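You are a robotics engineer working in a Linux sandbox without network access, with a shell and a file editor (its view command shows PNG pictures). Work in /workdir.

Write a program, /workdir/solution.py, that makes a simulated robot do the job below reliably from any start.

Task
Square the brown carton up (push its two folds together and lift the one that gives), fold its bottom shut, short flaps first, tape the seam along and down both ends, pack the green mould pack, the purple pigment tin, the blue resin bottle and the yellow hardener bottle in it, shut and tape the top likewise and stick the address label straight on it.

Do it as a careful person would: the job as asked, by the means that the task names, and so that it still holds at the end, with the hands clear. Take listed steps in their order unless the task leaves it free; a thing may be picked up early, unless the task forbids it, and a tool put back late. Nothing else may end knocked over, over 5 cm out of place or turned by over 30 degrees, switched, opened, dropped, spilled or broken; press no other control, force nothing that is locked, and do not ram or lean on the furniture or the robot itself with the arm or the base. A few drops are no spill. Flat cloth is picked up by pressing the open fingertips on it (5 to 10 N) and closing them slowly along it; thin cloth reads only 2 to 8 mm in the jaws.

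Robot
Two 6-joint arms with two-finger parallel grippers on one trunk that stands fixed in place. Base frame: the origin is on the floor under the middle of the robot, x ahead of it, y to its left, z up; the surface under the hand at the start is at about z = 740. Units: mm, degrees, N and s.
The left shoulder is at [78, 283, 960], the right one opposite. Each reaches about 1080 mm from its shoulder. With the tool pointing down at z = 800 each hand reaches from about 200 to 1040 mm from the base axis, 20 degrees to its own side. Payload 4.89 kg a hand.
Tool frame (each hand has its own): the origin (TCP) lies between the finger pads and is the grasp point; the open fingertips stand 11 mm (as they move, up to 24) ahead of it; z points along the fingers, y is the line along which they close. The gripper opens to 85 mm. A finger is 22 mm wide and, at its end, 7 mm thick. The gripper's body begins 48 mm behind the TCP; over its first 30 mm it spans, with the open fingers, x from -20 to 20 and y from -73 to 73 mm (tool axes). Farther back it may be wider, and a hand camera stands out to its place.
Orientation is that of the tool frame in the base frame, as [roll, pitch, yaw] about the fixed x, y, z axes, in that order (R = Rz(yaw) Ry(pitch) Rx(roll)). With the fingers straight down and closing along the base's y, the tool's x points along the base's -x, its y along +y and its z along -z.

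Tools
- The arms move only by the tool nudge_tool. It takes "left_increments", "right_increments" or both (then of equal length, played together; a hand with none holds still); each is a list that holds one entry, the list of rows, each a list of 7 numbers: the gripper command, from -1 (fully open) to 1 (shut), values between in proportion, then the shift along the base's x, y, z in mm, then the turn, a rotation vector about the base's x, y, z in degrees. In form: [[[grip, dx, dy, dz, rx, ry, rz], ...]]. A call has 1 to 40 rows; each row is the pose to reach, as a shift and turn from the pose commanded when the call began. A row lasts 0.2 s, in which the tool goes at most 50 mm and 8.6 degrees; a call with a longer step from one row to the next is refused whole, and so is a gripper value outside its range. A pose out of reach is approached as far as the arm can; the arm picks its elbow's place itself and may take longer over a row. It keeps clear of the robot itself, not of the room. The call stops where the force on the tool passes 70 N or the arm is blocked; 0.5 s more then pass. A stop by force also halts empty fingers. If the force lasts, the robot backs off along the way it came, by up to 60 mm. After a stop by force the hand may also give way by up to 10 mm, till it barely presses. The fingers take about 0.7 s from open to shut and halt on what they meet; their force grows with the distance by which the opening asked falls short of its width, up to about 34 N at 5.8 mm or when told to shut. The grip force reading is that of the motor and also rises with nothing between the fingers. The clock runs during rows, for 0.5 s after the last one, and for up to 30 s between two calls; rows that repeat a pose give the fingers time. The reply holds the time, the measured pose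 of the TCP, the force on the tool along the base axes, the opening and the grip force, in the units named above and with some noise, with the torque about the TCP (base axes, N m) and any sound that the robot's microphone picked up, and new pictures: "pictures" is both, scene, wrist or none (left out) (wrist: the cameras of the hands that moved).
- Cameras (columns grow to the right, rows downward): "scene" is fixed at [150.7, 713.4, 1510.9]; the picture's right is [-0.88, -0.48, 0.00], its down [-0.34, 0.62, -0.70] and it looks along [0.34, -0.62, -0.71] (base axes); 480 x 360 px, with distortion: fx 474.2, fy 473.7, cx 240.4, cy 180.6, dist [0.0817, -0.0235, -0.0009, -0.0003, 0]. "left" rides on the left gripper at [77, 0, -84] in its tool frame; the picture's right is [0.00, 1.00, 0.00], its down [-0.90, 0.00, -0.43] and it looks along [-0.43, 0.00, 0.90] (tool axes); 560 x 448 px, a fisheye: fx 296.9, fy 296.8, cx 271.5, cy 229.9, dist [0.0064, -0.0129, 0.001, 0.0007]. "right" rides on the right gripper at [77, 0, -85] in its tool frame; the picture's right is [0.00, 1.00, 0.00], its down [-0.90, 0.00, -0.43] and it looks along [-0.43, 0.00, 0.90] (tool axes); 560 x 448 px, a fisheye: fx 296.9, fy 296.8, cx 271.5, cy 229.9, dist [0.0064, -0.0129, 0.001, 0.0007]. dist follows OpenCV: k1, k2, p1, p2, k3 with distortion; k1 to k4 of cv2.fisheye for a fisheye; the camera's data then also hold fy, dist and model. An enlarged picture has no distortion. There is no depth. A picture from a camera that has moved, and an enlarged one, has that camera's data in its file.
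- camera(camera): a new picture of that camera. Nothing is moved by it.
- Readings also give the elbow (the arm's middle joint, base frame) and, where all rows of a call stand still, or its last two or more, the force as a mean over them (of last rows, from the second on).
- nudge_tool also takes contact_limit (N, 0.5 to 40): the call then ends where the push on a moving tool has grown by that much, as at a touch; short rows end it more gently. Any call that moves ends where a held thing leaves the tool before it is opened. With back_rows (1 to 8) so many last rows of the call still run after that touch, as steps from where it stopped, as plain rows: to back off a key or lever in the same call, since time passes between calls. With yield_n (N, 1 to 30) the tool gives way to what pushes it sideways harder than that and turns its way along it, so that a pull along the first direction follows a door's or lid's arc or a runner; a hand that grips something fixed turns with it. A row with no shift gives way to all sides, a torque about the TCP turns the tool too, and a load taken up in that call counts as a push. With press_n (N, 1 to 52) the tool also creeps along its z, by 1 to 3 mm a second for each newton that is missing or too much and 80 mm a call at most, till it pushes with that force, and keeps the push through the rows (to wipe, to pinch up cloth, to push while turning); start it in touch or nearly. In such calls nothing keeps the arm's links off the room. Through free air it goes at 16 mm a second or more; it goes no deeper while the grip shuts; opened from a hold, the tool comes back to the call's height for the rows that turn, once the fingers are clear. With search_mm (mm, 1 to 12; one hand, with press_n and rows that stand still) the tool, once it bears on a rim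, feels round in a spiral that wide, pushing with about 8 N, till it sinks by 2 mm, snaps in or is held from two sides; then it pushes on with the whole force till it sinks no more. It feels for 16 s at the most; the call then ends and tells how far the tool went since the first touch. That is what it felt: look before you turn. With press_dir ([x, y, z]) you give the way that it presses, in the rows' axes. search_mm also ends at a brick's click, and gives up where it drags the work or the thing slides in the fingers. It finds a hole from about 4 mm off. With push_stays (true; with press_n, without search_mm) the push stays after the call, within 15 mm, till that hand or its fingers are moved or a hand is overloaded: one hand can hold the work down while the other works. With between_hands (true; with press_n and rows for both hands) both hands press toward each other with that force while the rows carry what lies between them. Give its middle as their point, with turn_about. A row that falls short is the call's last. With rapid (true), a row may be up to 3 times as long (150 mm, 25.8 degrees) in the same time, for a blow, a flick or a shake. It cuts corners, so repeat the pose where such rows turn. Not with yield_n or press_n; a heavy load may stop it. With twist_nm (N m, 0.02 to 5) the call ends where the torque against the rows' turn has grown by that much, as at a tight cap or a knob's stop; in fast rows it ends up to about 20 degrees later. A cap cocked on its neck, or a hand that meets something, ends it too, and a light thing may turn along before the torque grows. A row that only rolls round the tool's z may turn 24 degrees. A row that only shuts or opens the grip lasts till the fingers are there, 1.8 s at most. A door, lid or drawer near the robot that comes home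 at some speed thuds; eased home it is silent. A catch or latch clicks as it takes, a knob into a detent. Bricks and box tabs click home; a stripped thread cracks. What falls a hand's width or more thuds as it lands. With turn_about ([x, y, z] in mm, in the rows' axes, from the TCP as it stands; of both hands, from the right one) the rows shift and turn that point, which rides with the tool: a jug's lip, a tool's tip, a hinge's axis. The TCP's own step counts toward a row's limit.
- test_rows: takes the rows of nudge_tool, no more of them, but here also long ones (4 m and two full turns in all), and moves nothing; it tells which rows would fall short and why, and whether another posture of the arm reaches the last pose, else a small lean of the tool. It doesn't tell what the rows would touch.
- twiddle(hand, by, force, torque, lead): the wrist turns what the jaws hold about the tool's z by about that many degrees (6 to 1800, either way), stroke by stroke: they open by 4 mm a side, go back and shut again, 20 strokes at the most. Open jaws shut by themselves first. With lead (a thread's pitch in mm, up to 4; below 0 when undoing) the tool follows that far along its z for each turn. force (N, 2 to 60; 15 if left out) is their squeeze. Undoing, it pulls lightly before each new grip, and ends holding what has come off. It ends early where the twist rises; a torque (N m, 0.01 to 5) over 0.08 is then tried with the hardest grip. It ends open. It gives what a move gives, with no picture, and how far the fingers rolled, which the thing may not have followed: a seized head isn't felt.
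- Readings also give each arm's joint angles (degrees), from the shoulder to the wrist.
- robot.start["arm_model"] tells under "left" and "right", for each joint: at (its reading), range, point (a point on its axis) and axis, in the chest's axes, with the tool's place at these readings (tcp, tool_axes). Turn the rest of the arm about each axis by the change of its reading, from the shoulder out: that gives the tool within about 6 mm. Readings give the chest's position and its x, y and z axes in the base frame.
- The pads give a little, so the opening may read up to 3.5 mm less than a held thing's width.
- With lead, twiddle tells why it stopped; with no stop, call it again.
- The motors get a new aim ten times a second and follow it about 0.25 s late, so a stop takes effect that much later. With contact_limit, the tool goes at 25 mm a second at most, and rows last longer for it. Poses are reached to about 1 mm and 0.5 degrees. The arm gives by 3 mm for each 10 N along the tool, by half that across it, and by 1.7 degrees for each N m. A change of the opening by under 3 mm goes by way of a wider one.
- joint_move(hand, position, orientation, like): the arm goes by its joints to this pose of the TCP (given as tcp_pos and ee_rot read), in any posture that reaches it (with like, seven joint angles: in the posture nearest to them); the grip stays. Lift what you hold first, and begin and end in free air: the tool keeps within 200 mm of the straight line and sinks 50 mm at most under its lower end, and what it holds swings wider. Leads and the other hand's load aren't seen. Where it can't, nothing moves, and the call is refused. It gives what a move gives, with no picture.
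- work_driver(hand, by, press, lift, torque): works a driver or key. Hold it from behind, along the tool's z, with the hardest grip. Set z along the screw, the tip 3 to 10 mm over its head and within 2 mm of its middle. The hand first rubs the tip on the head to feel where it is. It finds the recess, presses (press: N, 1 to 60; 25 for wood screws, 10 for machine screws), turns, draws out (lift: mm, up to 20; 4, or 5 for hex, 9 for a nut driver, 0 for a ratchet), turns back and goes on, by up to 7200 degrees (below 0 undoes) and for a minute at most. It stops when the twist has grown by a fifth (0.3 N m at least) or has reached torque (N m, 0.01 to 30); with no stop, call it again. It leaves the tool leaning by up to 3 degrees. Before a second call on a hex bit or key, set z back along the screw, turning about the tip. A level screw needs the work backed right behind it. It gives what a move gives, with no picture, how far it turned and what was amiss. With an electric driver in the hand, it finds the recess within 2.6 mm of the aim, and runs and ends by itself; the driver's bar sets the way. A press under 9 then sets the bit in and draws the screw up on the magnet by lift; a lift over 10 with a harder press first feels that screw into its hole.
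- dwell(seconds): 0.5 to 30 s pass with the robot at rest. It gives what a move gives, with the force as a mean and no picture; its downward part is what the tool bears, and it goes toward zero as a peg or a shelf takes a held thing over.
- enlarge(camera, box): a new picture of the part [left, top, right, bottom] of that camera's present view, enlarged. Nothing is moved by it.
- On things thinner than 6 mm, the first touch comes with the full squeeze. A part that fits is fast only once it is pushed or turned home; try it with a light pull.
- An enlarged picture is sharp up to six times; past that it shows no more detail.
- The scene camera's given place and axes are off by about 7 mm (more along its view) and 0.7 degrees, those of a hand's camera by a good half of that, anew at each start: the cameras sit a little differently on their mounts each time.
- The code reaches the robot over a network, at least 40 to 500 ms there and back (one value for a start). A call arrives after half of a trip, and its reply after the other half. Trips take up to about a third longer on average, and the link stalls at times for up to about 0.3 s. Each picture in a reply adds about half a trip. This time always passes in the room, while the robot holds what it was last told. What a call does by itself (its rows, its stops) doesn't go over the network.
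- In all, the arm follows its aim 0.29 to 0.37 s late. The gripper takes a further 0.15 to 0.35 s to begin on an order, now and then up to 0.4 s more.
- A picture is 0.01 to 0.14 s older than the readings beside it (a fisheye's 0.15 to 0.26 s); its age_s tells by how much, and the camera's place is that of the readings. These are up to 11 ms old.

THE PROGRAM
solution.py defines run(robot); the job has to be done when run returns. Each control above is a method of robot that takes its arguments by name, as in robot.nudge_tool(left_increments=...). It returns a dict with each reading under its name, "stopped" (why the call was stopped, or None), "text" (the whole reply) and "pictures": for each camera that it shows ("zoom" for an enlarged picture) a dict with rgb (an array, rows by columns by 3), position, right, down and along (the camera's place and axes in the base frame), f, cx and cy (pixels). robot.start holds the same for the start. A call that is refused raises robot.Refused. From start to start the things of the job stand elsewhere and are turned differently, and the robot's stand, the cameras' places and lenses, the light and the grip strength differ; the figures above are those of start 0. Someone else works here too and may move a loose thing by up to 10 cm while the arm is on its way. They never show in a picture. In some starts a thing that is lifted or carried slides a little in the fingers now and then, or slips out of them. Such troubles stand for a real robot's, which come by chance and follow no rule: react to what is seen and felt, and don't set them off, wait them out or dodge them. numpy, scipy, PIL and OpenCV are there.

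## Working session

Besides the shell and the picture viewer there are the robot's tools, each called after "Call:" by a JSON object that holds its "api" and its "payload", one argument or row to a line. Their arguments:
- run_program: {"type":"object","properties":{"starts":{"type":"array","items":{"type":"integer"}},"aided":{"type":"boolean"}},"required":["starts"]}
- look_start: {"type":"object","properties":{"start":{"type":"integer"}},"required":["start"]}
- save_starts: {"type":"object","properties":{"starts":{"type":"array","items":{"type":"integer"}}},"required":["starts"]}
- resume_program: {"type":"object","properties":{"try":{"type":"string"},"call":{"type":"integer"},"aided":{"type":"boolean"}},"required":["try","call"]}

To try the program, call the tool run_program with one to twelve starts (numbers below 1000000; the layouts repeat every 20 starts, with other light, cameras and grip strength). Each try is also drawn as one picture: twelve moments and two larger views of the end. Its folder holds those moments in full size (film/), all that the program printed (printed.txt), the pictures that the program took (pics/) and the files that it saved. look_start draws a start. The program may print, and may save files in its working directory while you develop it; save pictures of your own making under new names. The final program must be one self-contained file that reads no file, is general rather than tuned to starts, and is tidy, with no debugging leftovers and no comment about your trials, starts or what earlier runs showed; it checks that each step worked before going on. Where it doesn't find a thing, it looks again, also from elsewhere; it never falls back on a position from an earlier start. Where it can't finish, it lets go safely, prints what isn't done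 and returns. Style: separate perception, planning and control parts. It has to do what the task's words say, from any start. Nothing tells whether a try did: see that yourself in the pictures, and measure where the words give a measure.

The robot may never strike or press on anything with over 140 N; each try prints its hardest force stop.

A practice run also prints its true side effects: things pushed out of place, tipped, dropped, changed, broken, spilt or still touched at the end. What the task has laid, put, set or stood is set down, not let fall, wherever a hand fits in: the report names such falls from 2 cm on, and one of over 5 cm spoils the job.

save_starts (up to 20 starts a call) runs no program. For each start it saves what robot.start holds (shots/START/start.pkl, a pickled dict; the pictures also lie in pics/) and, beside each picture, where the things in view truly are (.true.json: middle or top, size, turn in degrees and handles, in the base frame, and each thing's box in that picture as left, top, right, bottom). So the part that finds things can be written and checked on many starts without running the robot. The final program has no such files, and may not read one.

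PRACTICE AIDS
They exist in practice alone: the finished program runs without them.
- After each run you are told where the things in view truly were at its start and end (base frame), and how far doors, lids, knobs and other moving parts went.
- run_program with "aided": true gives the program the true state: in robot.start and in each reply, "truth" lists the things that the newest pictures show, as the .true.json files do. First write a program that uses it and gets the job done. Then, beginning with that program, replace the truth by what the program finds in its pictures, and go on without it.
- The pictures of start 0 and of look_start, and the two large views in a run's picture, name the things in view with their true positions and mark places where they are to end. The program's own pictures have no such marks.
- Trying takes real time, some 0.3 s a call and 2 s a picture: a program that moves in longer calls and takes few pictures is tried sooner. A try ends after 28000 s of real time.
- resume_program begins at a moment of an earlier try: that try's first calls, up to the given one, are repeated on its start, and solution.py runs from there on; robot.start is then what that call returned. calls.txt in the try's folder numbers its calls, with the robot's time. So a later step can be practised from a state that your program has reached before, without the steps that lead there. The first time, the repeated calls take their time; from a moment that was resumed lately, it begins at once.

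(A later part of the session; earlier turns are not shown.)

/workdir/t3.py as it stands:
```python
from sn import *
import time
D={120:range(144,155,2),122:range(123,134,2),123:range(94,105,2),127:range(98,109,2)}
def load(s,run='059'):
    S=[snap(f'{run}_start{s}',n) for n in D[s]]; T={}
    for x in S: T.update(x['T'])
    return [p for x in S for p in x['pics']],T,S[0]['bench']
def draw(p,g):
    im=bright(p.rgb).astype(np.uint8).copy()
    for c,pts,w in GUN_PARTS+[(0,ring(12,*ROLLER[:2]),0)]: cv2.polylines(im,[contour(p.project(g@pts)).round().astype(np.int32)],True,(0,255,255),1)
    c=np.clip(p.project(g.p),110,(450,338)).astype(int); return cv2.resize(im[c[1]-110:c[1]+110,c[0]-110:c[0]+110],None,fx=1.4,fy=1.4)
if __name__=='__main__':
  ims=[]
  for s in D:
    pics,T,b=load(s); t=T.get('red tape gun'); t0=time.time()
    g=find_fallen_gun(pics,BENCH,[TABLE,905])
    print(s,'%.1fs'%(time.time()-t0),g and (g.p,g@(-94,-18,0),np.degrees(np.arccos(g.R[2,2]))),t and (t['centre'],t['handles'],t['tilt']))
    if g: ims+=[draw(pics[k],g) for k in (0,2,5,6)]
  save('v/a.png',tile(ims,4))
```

```bash
cd /workdir && grep -n "GUN_RESTS" -B3 -A75 eyes.py | sed -n 1,150p; cat t9.py; cat t5.py; cat sol_res.py; cat sol_drop.py; cat dev.py
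```

```text
429-
430-
431-GUN_PARTS = [("red", gun_blocks(Frame())[2].corners(), 0.6), ("orange", np.vstack([ring(54.5, *ROLL[:2], 20) + z * Z for z in (-24, 24)]), 0.4)]
432:GUN_RESTS = ((0, 0, 29), (180, 4, 21), (-90, 21, 33), (90, 7, 18))  # the ways in which it can rest: roll, pitch, height of its handle
433-GUN_SEEN = 0.15  # the least score of the gun's outline
434-
435-
436-def shows_gun(pictures, gun):
437-    """Whether the gun's outline is about where it is known to be."""
438-    found, score = fit_silhouettes(pictures, GUN_PARTS, [gun], 18, 2, (0.1, 0.3))
439-    return score > GUN_SEEN and norm(found.p - gun.p) < 10
440-
441-
442-def find_fallen_gun(pictures, floors):
443-    """A gun that rests anywhere and any way up, on or a little above one of some heights, or None."""
444-    middle, fits = vec(-90, -18, 0), []
445-    marks = [(colour, height, points - middle, weight) for colour, height, points, weight in GUN_MARKS[3:]]
446-    marks.append(("orange", 55, ring(40, ROLL[0] - middle[0], 0, 16), 0.4))
447-    for base in floors:
448-        handle = spot(pictures, marks, BENCH, np.arange(0, 360, 6), 5.0, base)[0]
449:        fits += [fit_freely(pictures, GUN_PARTS, handle @ Frame(height * Z, ry(-pitch) @ rx(roll)) @ Frame(-middle)) for roll, pitch, height in GUN_RESTS]
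450-    gun, score = max(fits, key=lambda fit: fit[1])
451-    ready = find_gun(pictures, around(gun.p, 20))
452-    if ready and fit_silhouettes(pictures, GUN_PARTS, [ready], 0, 1, (0.08, 0.25))[1] > 0.8 * score:
453-        return ready
454-    return gun if score > GUN_SEEN else None
455-
456-
457-LABEL_MARKS = [("white", LABEL_HEIGHT, np.vstack([patch(range(-45, 50, 10), (-23, 23)), patch((-46, 46), (-12, 0, 12))]), 0.7),
458-               ("white", LABEL_HEIGHT, np.vstack([patch(range(-45, 50, 10), (-33, 33)), patch((-57, 58), (-12, 0, 12))]), -0.7),
459-               ("dark", 10, patch(range(25, 140, 20), (-25, 0, 25)), 0.3)]
460-LABEL_EDGES = rectangle((-50, 50), (-27, 27), LABEL_HEIGHT - 0.5, 6)
461-
462-
463-def find_label(pictures, window, yaws=np.arange(0, 360, 6)):
464-    label, score = spot(pictures, LABEL_MARKS, window, yaws)
465-    return align([(picture, LABEL_EDGES) for picture in pictures], label, 4, 4)[0] if score > 0.5 else None
466-
467-
468-LEAFLET_MARKS = [("white", 8, patch((12,), range(-200, 201, 20)), 0.6), ("white", 8, patch((-8,), range(-200, 201, 20)), -0.6),
469-                 ("white", 8, patch((10, 20), (-202, 202)), 0.2), ("white", 8, patch((5, 12), (-222, 222)), -0.2),
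470-                 ("white", 140, patch((102,), range(-200, 201, 20)), 0.2)]
471-
472-
473-def find_leaflets(pictures):
474-    """The leaflets that lean on the wall."""
475-    found = []
476-    for _ in range(2):
477-        def apart(places):
478-            return np.all([norm(places - other.p[:2]) > 400 for other in found], 0)
479-
480-        leaflet, score = spot(pictures, LEAFLET_MARKS, BENCH, np.arange(-60, 61, 3), 6.0, allowed=apart)
481-        found += [leaflet] * (score > 0.65)
482-    return found
483-
484-
485-FLAT_EDGES = np.vstack([line((s * x0, y0, z), (s * x1, y1, z), gap) for s in (1, -1) for x0, y0, x1, y1, z, gap in (
486-    (112, 155, 112, 30, 9, 10), (116, 25, 116, -158, 10, 10), (47, 155, 47, 30, 9, 14), (51, 25, 51, -158, 10, 14),
487-    (53, 30, 110, 30, 11, 4), (53, 26, 110, 26, 11, 4), (0, 157, 110, 156, 7, 10), (0, -163, 50, -163, 7, 10), (53, -159, 114, -159, 7, 10))])
488-FLAT_MARKS = [("card", 9, patch((-100, -75, -25, 25, 75, 100), (-145, -100, -50, 0, 55, 100, 145)), 1.0),
489-              ("card", 9, np.vstack([patch((-128, 128), range(-150, 151, 30)), patch(range(-100, 101, 25), (-175, 170))]), -0.7)]
490-
491-
492-def find_flat(pictures, window):
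493-    rough, score = spot(pictures, FLAT_MARKS, window, np.arange(0, 180, 5), 6.0)
494-    views = [(picture, FLAT_EDGES) for picture in pictures]
495-    return max((align(views, rough.turned(half), 15, 6) for half in (0, 180)), key=lambda found: found[1])[0] if score > 0.55 else None
496-
497-
498-class Clutter:
499-    """The other things on the craft mat, as one low obstacle."""
500-
501-    top = TABLE + 66
502-
503-    def __init__(self, pictures, known):
504-        self.view = Mosaic(pictures, TABLE + 2)
505-        mat = ndimage.binary_opening(self.view.colour("mat") > 0.4, iterations=4)
506-        parts, count = ndimage.label(mat)
507-        mat &= (np.bincount(parts.ravel()) > 1200)[parts]
508-        self.mat = self.view.grid[mat]
509-        inside = np.zeros(mat.shape, np.uint8)
510-        if mat.any():
511-            cv2.fillConvexPoly(inside, cv2.convexHull(np.argwhere(mat)[:, ::-1].astype(np.int32)), 1)
512-        taken = inside.astype(bool) & (self.view.colour("mat") < 0.3) & (self.view.colour("wood") * ~ndimage.binary_erosion(inside, iterations=8) < 0.5)
513-        for block in known:
514-            taken &= block.distance(self.view.grid * (1, 1, 0) + block.frame.p[2] * Z) > 6
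515-        taken = ndimage.binary_opening(taken, iterations=5)
516-        self.free = (ndimage.distance_transform_edt(~taken) * self.view.step - 2 if taken.any() else np.full(mat.shape, 500)).astype(np.float32)
517-
518-    def distance(self, points):
519-        pixels = np.clip(self.view.project(points), 0, np.array(self.free.shape[::-1]) - 1)
520-        aside, above = sample(self.free, pixels), points[..., 2] - self.top
521-        return np.hypot(np.maximum(aside, 0), np.maximum(above, 0)) + np.minimum(np.maximum(aside, above), 0)
522-
523-
524-def find_bench(pictures):
from t3 import *
import eyes
ff=eyes.fit_freely; L=[]
def f2(*a): r=ff(*a); L.append(r); return r
eyes.fit_freely=f2
cases=[('062_start124','take_stock'),('062_start128','take_stock'),('062_start129','take_stock'),('062_start126','take_stock'),('060_start120','take_stock'),('060_start122','take_stock'),('060_start123','take_stock'),('060_start127','take_stock')]+[(f'059_start{s}','') for s in D]
ims=[]
for run,w in cases[int(sys.argv[1])::2]:
    ns=[n for r,n in snaps(run,w)][:6] if w else D[int(run[-3:])]
    S=[snap(run,n) for n in ns]; pics=[p for x in S for p in x['pics']]; T={}
    for x in S: T.update(x['T'])
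    L.clear(); t0=time.time(); g=find_fallen_gun(pics,(TABLE,S[0]['bench']['carton'].frame.p[2]+TOP)); t=T.get('red tape gun')
    print(run,'%.0fs'%(time.time()-t0),' '.join('%.2f'%s for f,s in L),'| z',g.R[:,2].round(2),'y',g.R[2,1].round(2),t and ((g.p-t['centre']).round(),(g@(-94,-18,0)-t['handles'][0]).round(),t['tilt']),flush=True)
from sn import *
import time,copy,collections
rng=np.random.default_rng(int(sys.argv[1])); tot=collections.Counter()
for run in sys.argv[2:]:
    try: b,J=state(run,4)
    except Exception as e: print(run,'skip',repr(e)[:40]); continue
    home=b.gun; c=b.carton; out=[]; t0=time.time()
    while len(out)<10:
        p=home.p+(c.frame.p-home.p)*rng.uniform(0,1.6)+rng.normal(0,110,3); up=rng.random()<.55
        g=on_table(*p[:2],rng.uniform(-180,180) if rng.random()<.5 else rng.normal(0,40),769 if up else 767)@Frame(R=np.eye(3) if up else rx(180)@ry(-4))
        if balls_to(carried(g,GUN_BALLS),b.obstacles('gun',*GOODS))<0 or not b.supports(g@[ROLL]): continue
        b.gun=g; O=b.obstacles('gun',*GOODS); m=plan_gun_fetch(home,b,O); d=plan_gun_pick(g,O).margin if up else -99
        out.append('%s%.0f%s'%(m.hand[0],m.margin,'d' if d>3 else '')); tot['ok' if m.margin>0 or d>3 else 'slack' if m.margin>-5 else 'no']+=1
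        if m.margin<=0 and d<=3: out[-1]+='(%s lay %s)'%((g@HANDLE_END)[:2].round(),hasattr(m,'lay') and round(m.lay.margin))
    print(run,*out,'%.0fs'%(time.time()-t0),flush=True)
print(tot)
import sys; sys.path.insert(0,'/workdir')
import dev
from dev import *
RUN='060'
tape=Job.tape
def tape2(s):
    s.bench.taken.add('gun'); s.recover_gun(s.bench.gun); s.lookout.inspect(s.bench.carton.with_flaps(LONG, 62).upper, (1, 3)); tape(s)
Job.tape=tape2
def run(robot): dev.play(robot,overrule=False,last=5,state=f'/workdir/runs/{RUN}_start{start_number()}/state4.pkl')
import sys; sys.path.insert(0,'/workdir')
import dev
from dev import *
DROPS={124:[None,.25],126:[None,None,.95],128:[None,None,None,.15],129:[.45,None,None,.7]}
def patch(job): inject(job,DROPS[start_number()])
def run(robot): dev.play(robot,overrule=False,patch=patch)
"""dev harness: logs every call, keeps pictures with the truth, lets the truth overrule wrong perception"""
import sys,time,pickle,traceback,os
import work
from work import *
np.set_printoptions(precision=1,suppress=True,linewidth=200)
LOG=None; TR={}; STATE=dict(n=0,step='',job=None)
def log(*a):
    global LOG
    LOG=LOG or open('log.txt','w'); print(*a,file=LOG,flush=True)
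def carton_truth(T):
    o=[]
    for t in T:
        if t['name']=='brown carton': o.append('C%s y%.0f t%.0f'%(np.array(t['centre']),t['yaw'],t['tilt']))
        elif 'brown carton' in t['name'] and 'now' in t: o.append('%s=%.0f'%(''.join(w[:2] for w in t['name'].split()[2:]),t['now']))
    return ' '.join(sorted(o))
def slim(b):
    return b and dict(flat=b.flat,gun=b.gun,label=b.label,goods={i.name:f for i,f in b.goods.items()},carton=b.carton,taken={str(t) for t in b.taken})
class Spy:
    def __init__(s,robot): s.r=robot; s.start=robot.start; s.Refused=robot.Refused; s.keep(robot.start,'start')
    def keep(s,r,where):
        job=STATE['job']; T=r.get('truth') or []
        for t in T:
            old=TR.get(t['name'])
            if old and 'centre' in t and 'brown' not in t['name'] and (norm(vec(*old['centre'])-t['centre'])>4 or abs(old.get('tilt',0)-t.get('tilt',0))>5): log('   ** moved',t['name'],old['centre'],'->',t['centre'],'yaw',old.get('yaw'),t.get('yaw'),'tilt',t.get('tilt'))
            TR[t['name']]=t
        STATE['seen']={t['name']:t for t in T}
        if T: log('   truth',carton_truth(T))
        o=dict(r); o['pictures']={k:{**p,'rgb':cv2.imencode('.png',p['rgb'])[1]} for k,p in r['pictures'].items()}
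        os.makedirs('snaps',exist_ok=True)
        pickle.dump(dict(reply=o,where=where,step=STATE['step'],bench=job and slim(job.bench),loads=job and dict(job.arms.loads),cameras=job and job.lookout.cameras),open('snaps/%03d.pkl'%STATE['n'],'wb'))
    def __getattr__(s,name):
        def call(**k):
            aim=dict(STATE['job'].arms.aim); r=getattr(s.r,name)(**k); STATE['n']+=1
            def e(h): return 'e%s'%(np.array(r[h+'_tcp_pos'])-aim[h].p-k[h+'_increments'][0][-1][1:4]).round(1) if h+'_increments' in k and not r['stopped'] else ''
            st=[f for f in traceback.extract_stack() if f.filename.endswith('work.py') and f.name not in('follow','move','<lambda>','run')]
            where='.'.join(f.name for f in st[-4:])+':%d'%max([f.lineno for f in st[-2:]] or [0])
            hs=[h for h in HANDS if h+'_increments' in k] or HANDS
            log('%d t%.0f %s'%(STATE['n'],r['clock'],where),*['%s%s%s F%s o%.1f'%(h[0],np.array(r[h+'_tcp_pos']).round().astype(int),e(h),np.array(r.get(h+'_mean force',r[h+'_ft_force'])),r[h+'_opening']) for h in hs],
                ('STOP '+r['stopped'][:70]) if r['stopped'] else '',('HEARD '+r['heard']) if r.get('heard') else '','UNREACH '+r['text'][max(0,r['text'].index('out of reach')-30):][:200].replace('\n',' ') if 'out of reach' in r['text'] else '')
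            if r.get('pictures'): s.keep(r,where)
            return r
        return call
def true_pose(bench,thing,T):
    if thing=='gun': t=T.get('red tape gun'); return t and Frame(t['centre'],rz(t['yaw']))
    if thing=='label': t=T.get('address label'); return None if not t or t['centre'][2]>830 else on_table(*t['centre'][:2],t['yaw']+90)
    if thing in GOODS:
        t=T.get(thing.name)
        return None if not t or t.get('tilt',0)>15 else on_table(*t['centre'][:2],bench.goods[thing].yaw+wrap(t['yaw']-bench.goods[thing].yaw,90)*thing.square,bench.floors(vec(*t['centre']))[0])
    t=T.get('brown carton')
    if t is None: return None
    if bench.carton is None: return on_table(*t['centre'][:2],t['yaw']+90)@Frame((0,-62,0))
    return true_carton(bench.carton,t).frame
def true_carton(c,t):
    k=min((1,3),key=lambda k:norm(c.wall(k)@(1.75,0,0)-t['centre'])); w=c.wall(k)
    if abs(w.R[2,0])<.5: yaw=wrap(t['yaw']-heading(w.R[:,0]),90) if abs(w.R[2,1])<.5 else 0
    else: yaw=wrap(t['yaw']-heading(w.R[:,1]),90)
    c=c.changed(frame=moved(c.frame,(0,0,yaw)))
    return c.changed(frame=c.frame+(t['centre']-c.wall(k)@(1.75,0,0))*(1,1,0))
def install(overrule):
    find=Lookout.find
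    def find2(s,thing,pictures):
        t0=time.process_time(); got=find(s,thing,pictures); true=true_pose(s.bench,thing,STATE['seen']); known=s.bench.pose(thing)
        def err(a,b): return 'None' if a is None or b is None else '%s %.1f'%((a.p-b.p)[:2],wrap(rotvec(a.R@b.R.T)[2],90)*(thing not in GOODS[1:]))
        log('   find',thing,'got-true',err(got,true),'| known-true',err(known,true),'| got-known',err(got,known),'%.1fs'%(time.process_time()-t0))
        if overrule and true is not None and (got is None or norm((got.p-true.p)[:2])>5): log('   !! OVERRULED'); return true
        return got
    Lookout.find=find2
    fa=Lookout.find_anywhere
    def fa2(s,thing,pictures):
        got=fa(s,thing,pictures); t=STATE['seen'].get('red tape gun' if thing=='gun' else str(thing),{})
        if thing in GOODS or thing=='gun': log('   anywhere',thing,got and ((thing.middle(got) if thing in GOODS else got.p),'axis',got.R[:,2]*10,'yaw %.0f'%got.yaw),'true',[t.get(k) for k in('centre','yaw','tilt')])
        return got
    Lookout.find_anywhere=fa2
    ts=Lookout.take_stock
    def ts2(s):
        ts(s); g=s.bench.gun; t=TR.get('red tape gun',{})
        log('   STOCK gun',g.p,'handle',g@(-94,-18,0),'yaw %.0f tilt %.0f'%(g.yaw,np.degrees(np.arccos(np.clip(g.R[2,2],-1,1)))),'true',[t.get(k) for k in('centre','handles','yaw','tilt')],'carton',s.bench.carton.frame.p,*['%s%s%s'%(i.colour,i.middle(f).round(),'' if stands(f) else 'L') for i,f in s.bench.goods.items()])
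    Lookout.take_stock=ts2
    li=Lookout.look_inside
    def li2(s,hand):
        r=li(s,hand); c=true_pose(s.bench,'carton',STATE['seen']) or s.bench.carton.frame
        log('   inside',[str(i) for i in r],*['%s%s t%.0f'%(i.colour,c.inverse()@t['centre'],t.get('tilt',0)) for i in GOODS for t in [STATE['seen'].get(i.name)] if t and (s.bench.inside(i))],
            *['HELD %s%s t%.0f'%(i.colour,s.arms.pose(hand).inverse()@t['centre']-goods_grip(i,i.tilt).inverse()@i.middle(Frame()),t.get('tilt',0)) for i in GOODS for t in [STATE['seen'].get(i.name)] if t and i in s.bench.taken])
        return r
    Lookout.look_inside=li2
    def wrapf(name,fmt):
        f=getattr(work,name)
        def g(*a,**k):
            r=f(*a,**k); log('   '+name,fmt(r,*a)); return r
        setattr(work,name,g)
    wrapf('place_carton',lambda r,*a:'%s yaw %.1f score %.2f upper %s'%(r[0].frame.p,r[0].frame.yaw,r[1],r[0].upper))
    wrapf('find_skew',lambda r,*a:'%s yaw %.1f skew %.1f score %.2f'%(r[0].frame.p,r[0].frame.yaw,r[0].skew,r[1]))
    wrapf('find_held_label',lambda r,*a:r and '%s %.1f'%(r.p,r.yaw))
    wrapf('find_tape',lambda r,*a:r)
    wrapf('find_grip',lambda r,*a:r and '%s %.1f'%(r.p,rotvec(r.R@leaning(0).T)[1]))
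    wrapf('find_stuck_label',lambda r,p,place:r and '%s %.1f'%(place.inverse()@r.p,wrap(r.yaw-place.yaw,180)))
    ap=Job.approach
    def approach(s,thing,*a,**k):
        m=ap(s,thing,*a,**k); log('   approached',thing,'margin %.0f'%m.margin); return m
    Job.approach=approach
def play(robot,overrule=True,first=0,last=99,state=None,patch=None):
    install(overrule); robot=Spy(robot); job=STATE['job']=Job(robot)
    if patch: patch(job)
    if state:
        S=pickle.load(open(state,'rb')); b=S['bench']; names={i.name:i for i in GOODS}
        b.goods={names[i.name]:f for i,f in b.goods.items()}; b.taken={names.get(str(t),t) for t in b.taken}; b.packed={names[i.name] for i in getattr(b,'packed',())}
        job.bench=job.lookout.bench=b; job.lookout.cameras=S['cameras']; vars(job).update(S['job']); job.arms.openings=S['openings']; job.arms.settle(HANDS,hold=3); first=S['k']
    for k,(name,step) in list(enumerate(job.steps()))[first:last]:
        STATE['step']=name; log('=====',k,name,'after call',STATE['n'])
        if job.bench:
            job.bench.fixed[0].view.results={}
            pickle.dump(dict(k=k,bench=job.bench,cameras=job.lookout.cameras,openings=job.arms.openings,job={a:v for a,v in vars(job).items() if a not in('arms','lookout','bench')}),open('state%d.pkl'%k,'wb'))
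        try: step()
        except Exception as e:
            log('FAILED',name,repr(e),traceback.format_exc()); print('FAILED',name,repr(e)[:200]); break
    else: print('ALL DONE')
    print('clock',job.arms.reply['clock'],'calls',STATE['n'])
    try: job.lookout.snap(HANDS); job.arms.let_go()
    except Exception: pass
def start_number(): return int(re.search(r'start(\d+)',os.getcwd())[1]) if re.search(r'start(\d+)',os.getcwd()) else 0
def inject(job,parts,thing='gun'):
    """opens the jaws at given shares of the trips on which the gun is carried to or from the carton (None: no drop on that trip)"""
    parts=list(parts); follow=Arms.follow
    def f(s,paths,speed=200.,spin=38.,**k):
        names=[x.name for x in traceback.extract_stack()]
        if parts and speed==240 and 'right' in s.loads and 'right' in paths and thing in job.bench.taken and len(paths['right'])>8 and ('aim_gun' in names or 'return_gun' in names) and 'fetch_gun' not in names:
            part=parts.pop(0)
            if part is not None:
                n=max(2,int(len(paths['right'])*part)); follow(s,{h:p[:n] for h,p in paths.items()},speed,spin,**k)
                del s.loads['right']; s.grip('right',50); log('   INJECTED DROP at',part,s.aim['right'].p); raise Lost('injected')
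        return follow(s,paths,speed,spin,**k)
    Arms.follow=f
```

```bash
cd /workdir && cat t7.py sn.py; ls runs | tail -20; grep -n "STOCK\|INJECT\|FAILED" runs/062_start12[489]/log.txt | cut -c1-330
```

```text
from t3 import *
ims=[]
for s in sys.argv[2:]:
    run=f'{sys.argv[1]}_start{s}'; ns=[n for r,n in snaps(run,'take_stock')][:6]; print(ns)
    S=[snap(run,n) for n in ns]; pics=[p for x in S for p in x['pics']]
    g=find_fallen_gun(pics,(TABLE,S[0]['bench']['carton'].frame.p[2]+TOP)); print(g.p,g.yaw,g.R[:,2])
    pics.sort(key=lambda p:norm(p.project(g.p)-(272,170)))
    ims+=[draw(p,g) for p in pics[:4]]
save('v/a.png',tile(ims,4))
"""load snaps of a run"""
import pickle,sys,glob
from work import *
from sv import save,tile
np.set_printoptions(precision=2,suppress=True,linewidth=200)
def snap(run,n):
    S=pickle.load(open(f'/workdir/runs/{run}/snaps/{n:03d}.pkl','rb')); r=S['reply']
    for p in r['pictures'].values(): p['rgb']=cv2.imdecode(p['rgb'],1)
    S['pics']=(S['cameras'] or Cameras()).pictures(r,S['loads'] or {}); S['T']={t['name']:t for t in r.get('truth') or []}
    return S
def snaps(run,where=''):
    for f in sorted(glob.glob(f'/workdir/runs/{run}/snaps/*.pkl')):
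        S=pickle.load(open(f,'rb'))
        if where in S['where']+' '+S['step']: yield f.split('/')[-3],int(f[-7:-4])
def bright(im): return np.clip(im*(150/np.percentile(im,80)),0,255)
if __name__=='__main__':
    run=sys.argv[1]; ims=[]
    for n in sys.argv[2:]:
        h=n[-1] if n[-1] in 'lr' else ''
        for p in snap(run,int(n.rstrip('lr')))['pics']:
            if p.hand.startswith(h):
                im=bright(p.rgb).astype(np.uint8); cv2.putText(im,n.rstrip('lr')+p.hand[0],(5,20),0,.7,(255,255,0),2); ims.append(im)
    save('v/a.png',tile(ims,min(len(ims),3 if len(ims)!=4 else 2)))
def state(run,k):
    St=pickle.load(open(f'/workdir/runs/{run}/state{k}.pkl','rb')); b=St['bench']; names={i.name:i for i in GOODS}
    b.goods={names[i.name]:f for i,f in b.goods.items()}; b.taken={names.get(str(t),t) for t in b.taken}; b.packed={names[i.name] for i in b.packed}
    return b,St['job']
058_start109
058_start120
058_start122
058_start125
058_start127
059_start104
059_start109
059_start120
059_start122
059_start123
059_start127
060_start120
060_start122
060_start123
060_start127
061_start127
062_start124
062_start126
062_start128
062_start129
runs/062_start124/log.txt:244:   INJECTED DROP at 0.25 [ 253.6   65.2 1137.8]
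runs/062_start124/log.txt:268:   STOCK gun [499. 208. 807.] handle [581.6 249.5 782.1] yaw -164 tilt 19 true [[499.0, 224.0, 792.0], [[590.0, 251.0, 782.0]], -163.0, 90] carton [524.6  47.6 856. ] green[ 490. -288.  761.] purple[ 282. -271.  756.] blue[ 349. -328.  780.] yellow[ 568. -172.  775.]
runs/062_start124/log.txt:300:   STOCK gun [501. 207. 807.] handle [582.8 249.9 781.8] yaw -164 tilt 18 true [[499.0, 224.0, 792.0], [[590.0, 251.0, 782.0]], -163.0, 90] carton [525.5  47.6 856. ] green[ 490. -288.  761.] purple[ 281. -271.  756.] blue[ 349. -328.  780.] yellow[ 568. -172.  775.]
runs/062_start124/log.txt:332:   STOCK gun [500. 208. 807.] handle [582.5 250.2 783.1] yaw -164 tilt 17 true [[499.0, 225.0, 792.0], [[590.0, 252.0, 781.0]], -163.0, 90] carton [524.7  47.6 856. ] green[ 490. -288.  761.] purple[ 282. -271.  756.] blue[ 349. -328.  780.] yellow[ 569. -172.  775.]
runs/062_start124/log.txt:364:   STOCK gun [500. 211. 807.] handle [583.2 251.1 781.9] yaw -165 tilt 18 true [[498.0, 228.0, 792.0], [[589.0, 252.0, 781.0]], -165.0, 90] carton [524.5  47.5 856. ] green[ 490. -288.  761.] purple[ 282. -271.  756.] blue[ 349. -328.  780.] yellow[ 569. -172.  775.]
runs/062_start124/log.txt:399:   STOCK gun [500. 211. 807.] handle [582.6 251.3 780.4] yaw -165 tilt 19 true [[498.0, 228.0, 792.0], [[589.0, 252.0, 781.0]], -165.0, 90] carton [525.1  47.9 856. ] green[ 490. -288.  761.] purple[ 282. -271.  756.] blue[ 349. -328.  780.] yellow[ 569. -172.  775.]
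runs/062_start124/log.txt:431:   STOCK gun [500. 211. 805.] handle [583.2 251.2 779.9] yaw -165 tilt 18 true [[498.0, 228.0, 792.0], [[589.0, 252.0, 780.0]], -165.0, 90] carton [524.6  47.6 856. ] green[ 490. -288.  761.] purple[ 281. -271.  756.] blue[ 349. -328.  780.] yellow[ 568. -172.  775.]
runs/062_start124/log.txt:432:FAILED tape its bottom Failed('the fingers get no hold on the gun') Traceback (most recent call last):
runs/062_start124/log.txt:452:    del s.loads['right']; s.grip('right',50); log('   INJECTED DROP at',part,s.aim['right'].p); raise Lost('injected')
runs/062_start128/log.txt:596:   INJECTED DROP at 0.15 [ 236.8   76.3 1077.6]
runs/062_start128/log.txt:624:   STOCK gun [419. 170. 791.] handle [470.4 246.5 765.2] yaw -135 tilt 25 true [[410.0, 183.0, 789.0], [[475.0, 250.0, 772.0]], -134.0, 90] carton [499.8  63.9 792.8] green[491.  29. 767.] purple[429.  75. 762.] blue[479. 109. 786.] yellow[502.  79. 781.]
runs/062_start128/log.txt:660:   STOCK gun [410. 177. 791.] handle [466.5 249.9 765.7] yaw -138 tilt 26 true [[402.0, 191.0, 789.0], [[472.0, 253.0, 772.0]], -138.0, 90] carton [499.9  63.9 792.8] green[491.  29. 767.] purple[429.  75. 762.] blue[479. 109. 786.] yellow[502.  79. 781.]
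runs/062_start128/log.txt:696:   STOCK gun [401. 186. 793.] handle [463.  253.3 764.9] yaw -144 tilt 26 true [[394.0, 200.0, 789.0], [[468.0, 256.0, 772.0]], -143.0, 90] carton [500.   63.7 792.8] green[491.  29. 767.] purple[429.  75. 762.] blue[479. 109. 786.] yellow[502.  79. 781.]
runs/062_start128/log.txt:732:   STOCK gun [389. 198. 797.] handle [460.5 256.7 772.3] yaw -151 tilt 27 true [[386.0, 209.0, 789.0], [[466.0, 258.0, 772.0]], -148.0, 90] carton [500.   63.7 792.8] green[491.  29. 767.] purple[429.  75. 762.] blue[479. 109. 786.] yellow[502.  79. 781.]
runs/062_start128/log.txt:768:   STOCK gun [382.  207.  798.8] handle [457.6 258.6 770.8] yaw -157 tilt 24 true [[379.0, 224.0, 789.0], [[465.0, 261.0, 772.0]], -157.0, 90] carton [500.   63.7 792.8] green[491.  29. 767.] purple[429.  75. 762.] blue[479. 109. 786.] yellow[502.  79. 781.]
runs/062_start128/log.txt:800:   STOCK gun [382.  208.  800.8] handle [457.5 258.6 770.9] yaw -157 tilt 24 true [[379.0, 224.0, 789.0], [[465.0, 261.0, 772.0]], -157.0, 90] carton [500.   64.  792.8] green[491.  29. 767.] purple[429.  75. 762.] blue[479. 109. 786.] yellow[502.  79. 781.]
runs/062_start128/log.txt:801:FAILED tape its top Failed('the fingers get no hold on the gun') Traceback (most recent call last):
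runs/062_start128/log.txt:821:    del s.loads['right']; s.grip('right',50); log('   INJECTED DROP at',part,s.aim['right'].p); raise Lost('injected')
runs/062_start129/log.txt:178:   INJECTED DROP at 0.45 [ 598.   -66.6 1114.7]
runs/062_start129/log.txt:202:   STOCK gun [599. -63. 803.] handle [ 517.  -102.5  773.5] yaw 14 tilt 18 true [[604.0, -81.0, 789.0], [[513.0, -104.0, 772.0]], 14.0, 90] carton [483.4 117.  856. ] green[ 342. -154.  761.] purple[ 228. -191.  756.] blue[ 645. -236.  780.] yellow[ 570. -389.  775.]
runs/062_start129/log.txt:237:   STOCK gun [607. -81. 781.] handle [514.1 -99.2 766.8] yaw 22 tilt 171 true [[604.0, -81.0, 789.0], [[513.0, -103.0, 772.0]], 14.0, 90] carton [483.6 117.1 856. ] green[ 342. -154.  761.] purple[ 228. -191.  756.] blue[ 645. -236.  780.] yellow[ 570. -389.  775.]
runs/062_start129/log.txt:263:   STOCK gun [610. -81. 781.] handle [516.9 -99.2 768.5] yaw 22 tilt 172 true [[604.0, -81.0, 789.0], [[513.0, -103.0, 772.0]], 14.0, 90] carton [483.6 117.3 856. ] green[ 343. -154.  761.] purple[ 228. -191.  756.] blue[ 645. -236.  780.] yellow[ 570. -389.  775.]
runs/062_start129/log.txt:299:   STOCK gun [603. -74. 785.] handle [ 512.2 -100.   769.4] yaw 27 tilt 170 true [[600.0, -70.0, 789.0], [[512.0, -102.0, 772.0]], 20.0, 90] carton [483.6 117.1 856. ] green[ 343. -154.  761.] purple[ 228. -191.  756.] blue[ 645. -236.  780.] yellow[ 571. -389.  775.]
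runs/062_start129/log.txt:325:   STOCK gun [603. -72. 785.] handle [512.7 -97.5 766. ] yaw 27 tilt 168 true [[600.0, -70.0, 789.0], [[512.0, -102.0, 772.0]], 20.0, 90] carton [483.6 117.1 856. ] green[ 343. -154.  761.] purple[ 228. -191.  756.] blue[ 645. -236.  780.] yellow[ 570. -389.  775.]
runs/062_start129/log.txt:354:   STOCK gun [603. -72. 783.] handle [512.4 -97.9 766.3] yaw 27 tilt 168 true [[600.0, -70.0, 789.0], [[512.0, -102.0, 772.0]], 20.0, 90] carton [483.6 117.2 856. ] green[ 342. -154.  761.] purple[ 228. -191.  756.] blue[ 645. -236.  780.] yellow[ 570. -389.  775.]
runs/062_start129/log.txt:402:   STOCK gun [603. -74. 785.] handle [512.4 -99.9 768.3] yaw 27 tilt 168 true [[600.0, -70.0, 789.0], [[512.0, -102.0, 772.0]], 20.0, 90] carton [483.4 117.  856. ] green[262. -94. 761.] purple[ 228. -191.  756.] blue[ 645. -236.  780.] yellow[ 570. -389.  775.]
runs/062_start129/log.txt:432:   STOCK gun [598. -62. 787.] handle [510.6 -97.2 769.9] yaw 33 tilt 169 true [[593.0, -56.0, 789.0], [[510.0, -99.0, 772.0]], 27.0, 90] carton [483.4 117.1 856. ] green[262. -94. 761.] purple[ 228. -192.  756.] blue[ 645. -236.  780.] yellow[ 570. -389.  775.]
runs/062_start129/log.txt:458:   STOCK gun [596. -64. 793.] handle [509.7 -98.3 770. ] yaw 33 tilt 159 true [[593.0, -56.0, 789.0], [[510.0, -99.0, 772.0]], 27.0, 90] carton [483.7 117.  856. ] green[262. -94. 761.] purple[ 228. -191.  756.] blue[ 645. -236.  780.] yellow[ 570. -389.  775.]
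runs/062_start129/log.txt:490:   STOCK gun [596. -64. 793.] handle [509.6 -98.2 770.1] yaw 32 tilt 158 true [[593.0, -56.0, 789.0], [[510.0, -99.0, 772.0]], 27.0, 90] carton [483.4 117.1 856. ] green[262. -94. 761.] purple[ 228. -191.  756.] blue[ 645. -236.  780.] yellow[ 570. -389.  775.]
runs/062_start129/log.txt:491:FAILED tape its bottom Failed('the fingers get no hold on the gun') Traceback (most recent call last):
runs/062_start129/log.txt:518:    del s.loads['right']; s.grip('right',50); log('   INJECTED DROP at',part,s.aim['right'].p); raise Lost('injected')
```

```bash
cd /workdir && OMP_NUM_THREADS=1 python3 t7.py 062 124 128 129; ls v
```

```text
[167, 169, 171, 173, 175, 177]
[498.98 218.06 802.45] -162.9488967604051 [ 0.4  -0.87  0.3 ]
[369, 371, 373, 375, 377, 379]
[408.77 180.46 792.45] -133.367680628828 [ 0.75 -0.66  0.07]
[113, 115, 117, 119, 121, 123]
[604.52 -73.55 792.45] 14.325294035982983 [-0.37  0.86  0.36]
a.png
b.png
bench0.pkl
bench1.pkl
bench11.pkl
bench13.pkl
bench15.pkl
bench16.pkl
bench2.pkl
bench4.pkl
bench6.pkl
bench7.pkl
cal0.pkl
cal1.pkl
cal11.pkl
cal13.pkl
cal15.pkl
cal16.pkl
cal2.pkl
cal4.pkl
cal6.pkl
cal7.pkl
f0.txt
f1.txt
f2.txt
fuzz1.txt
j0.pkl
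layouts.png
o1.txt
o2.txt
scenes0.png
scenes1.png
sol.py
t.png
trip.pkl
truth.txt
z2.png
z3.png
z4.png
z5.png
z6.png
```

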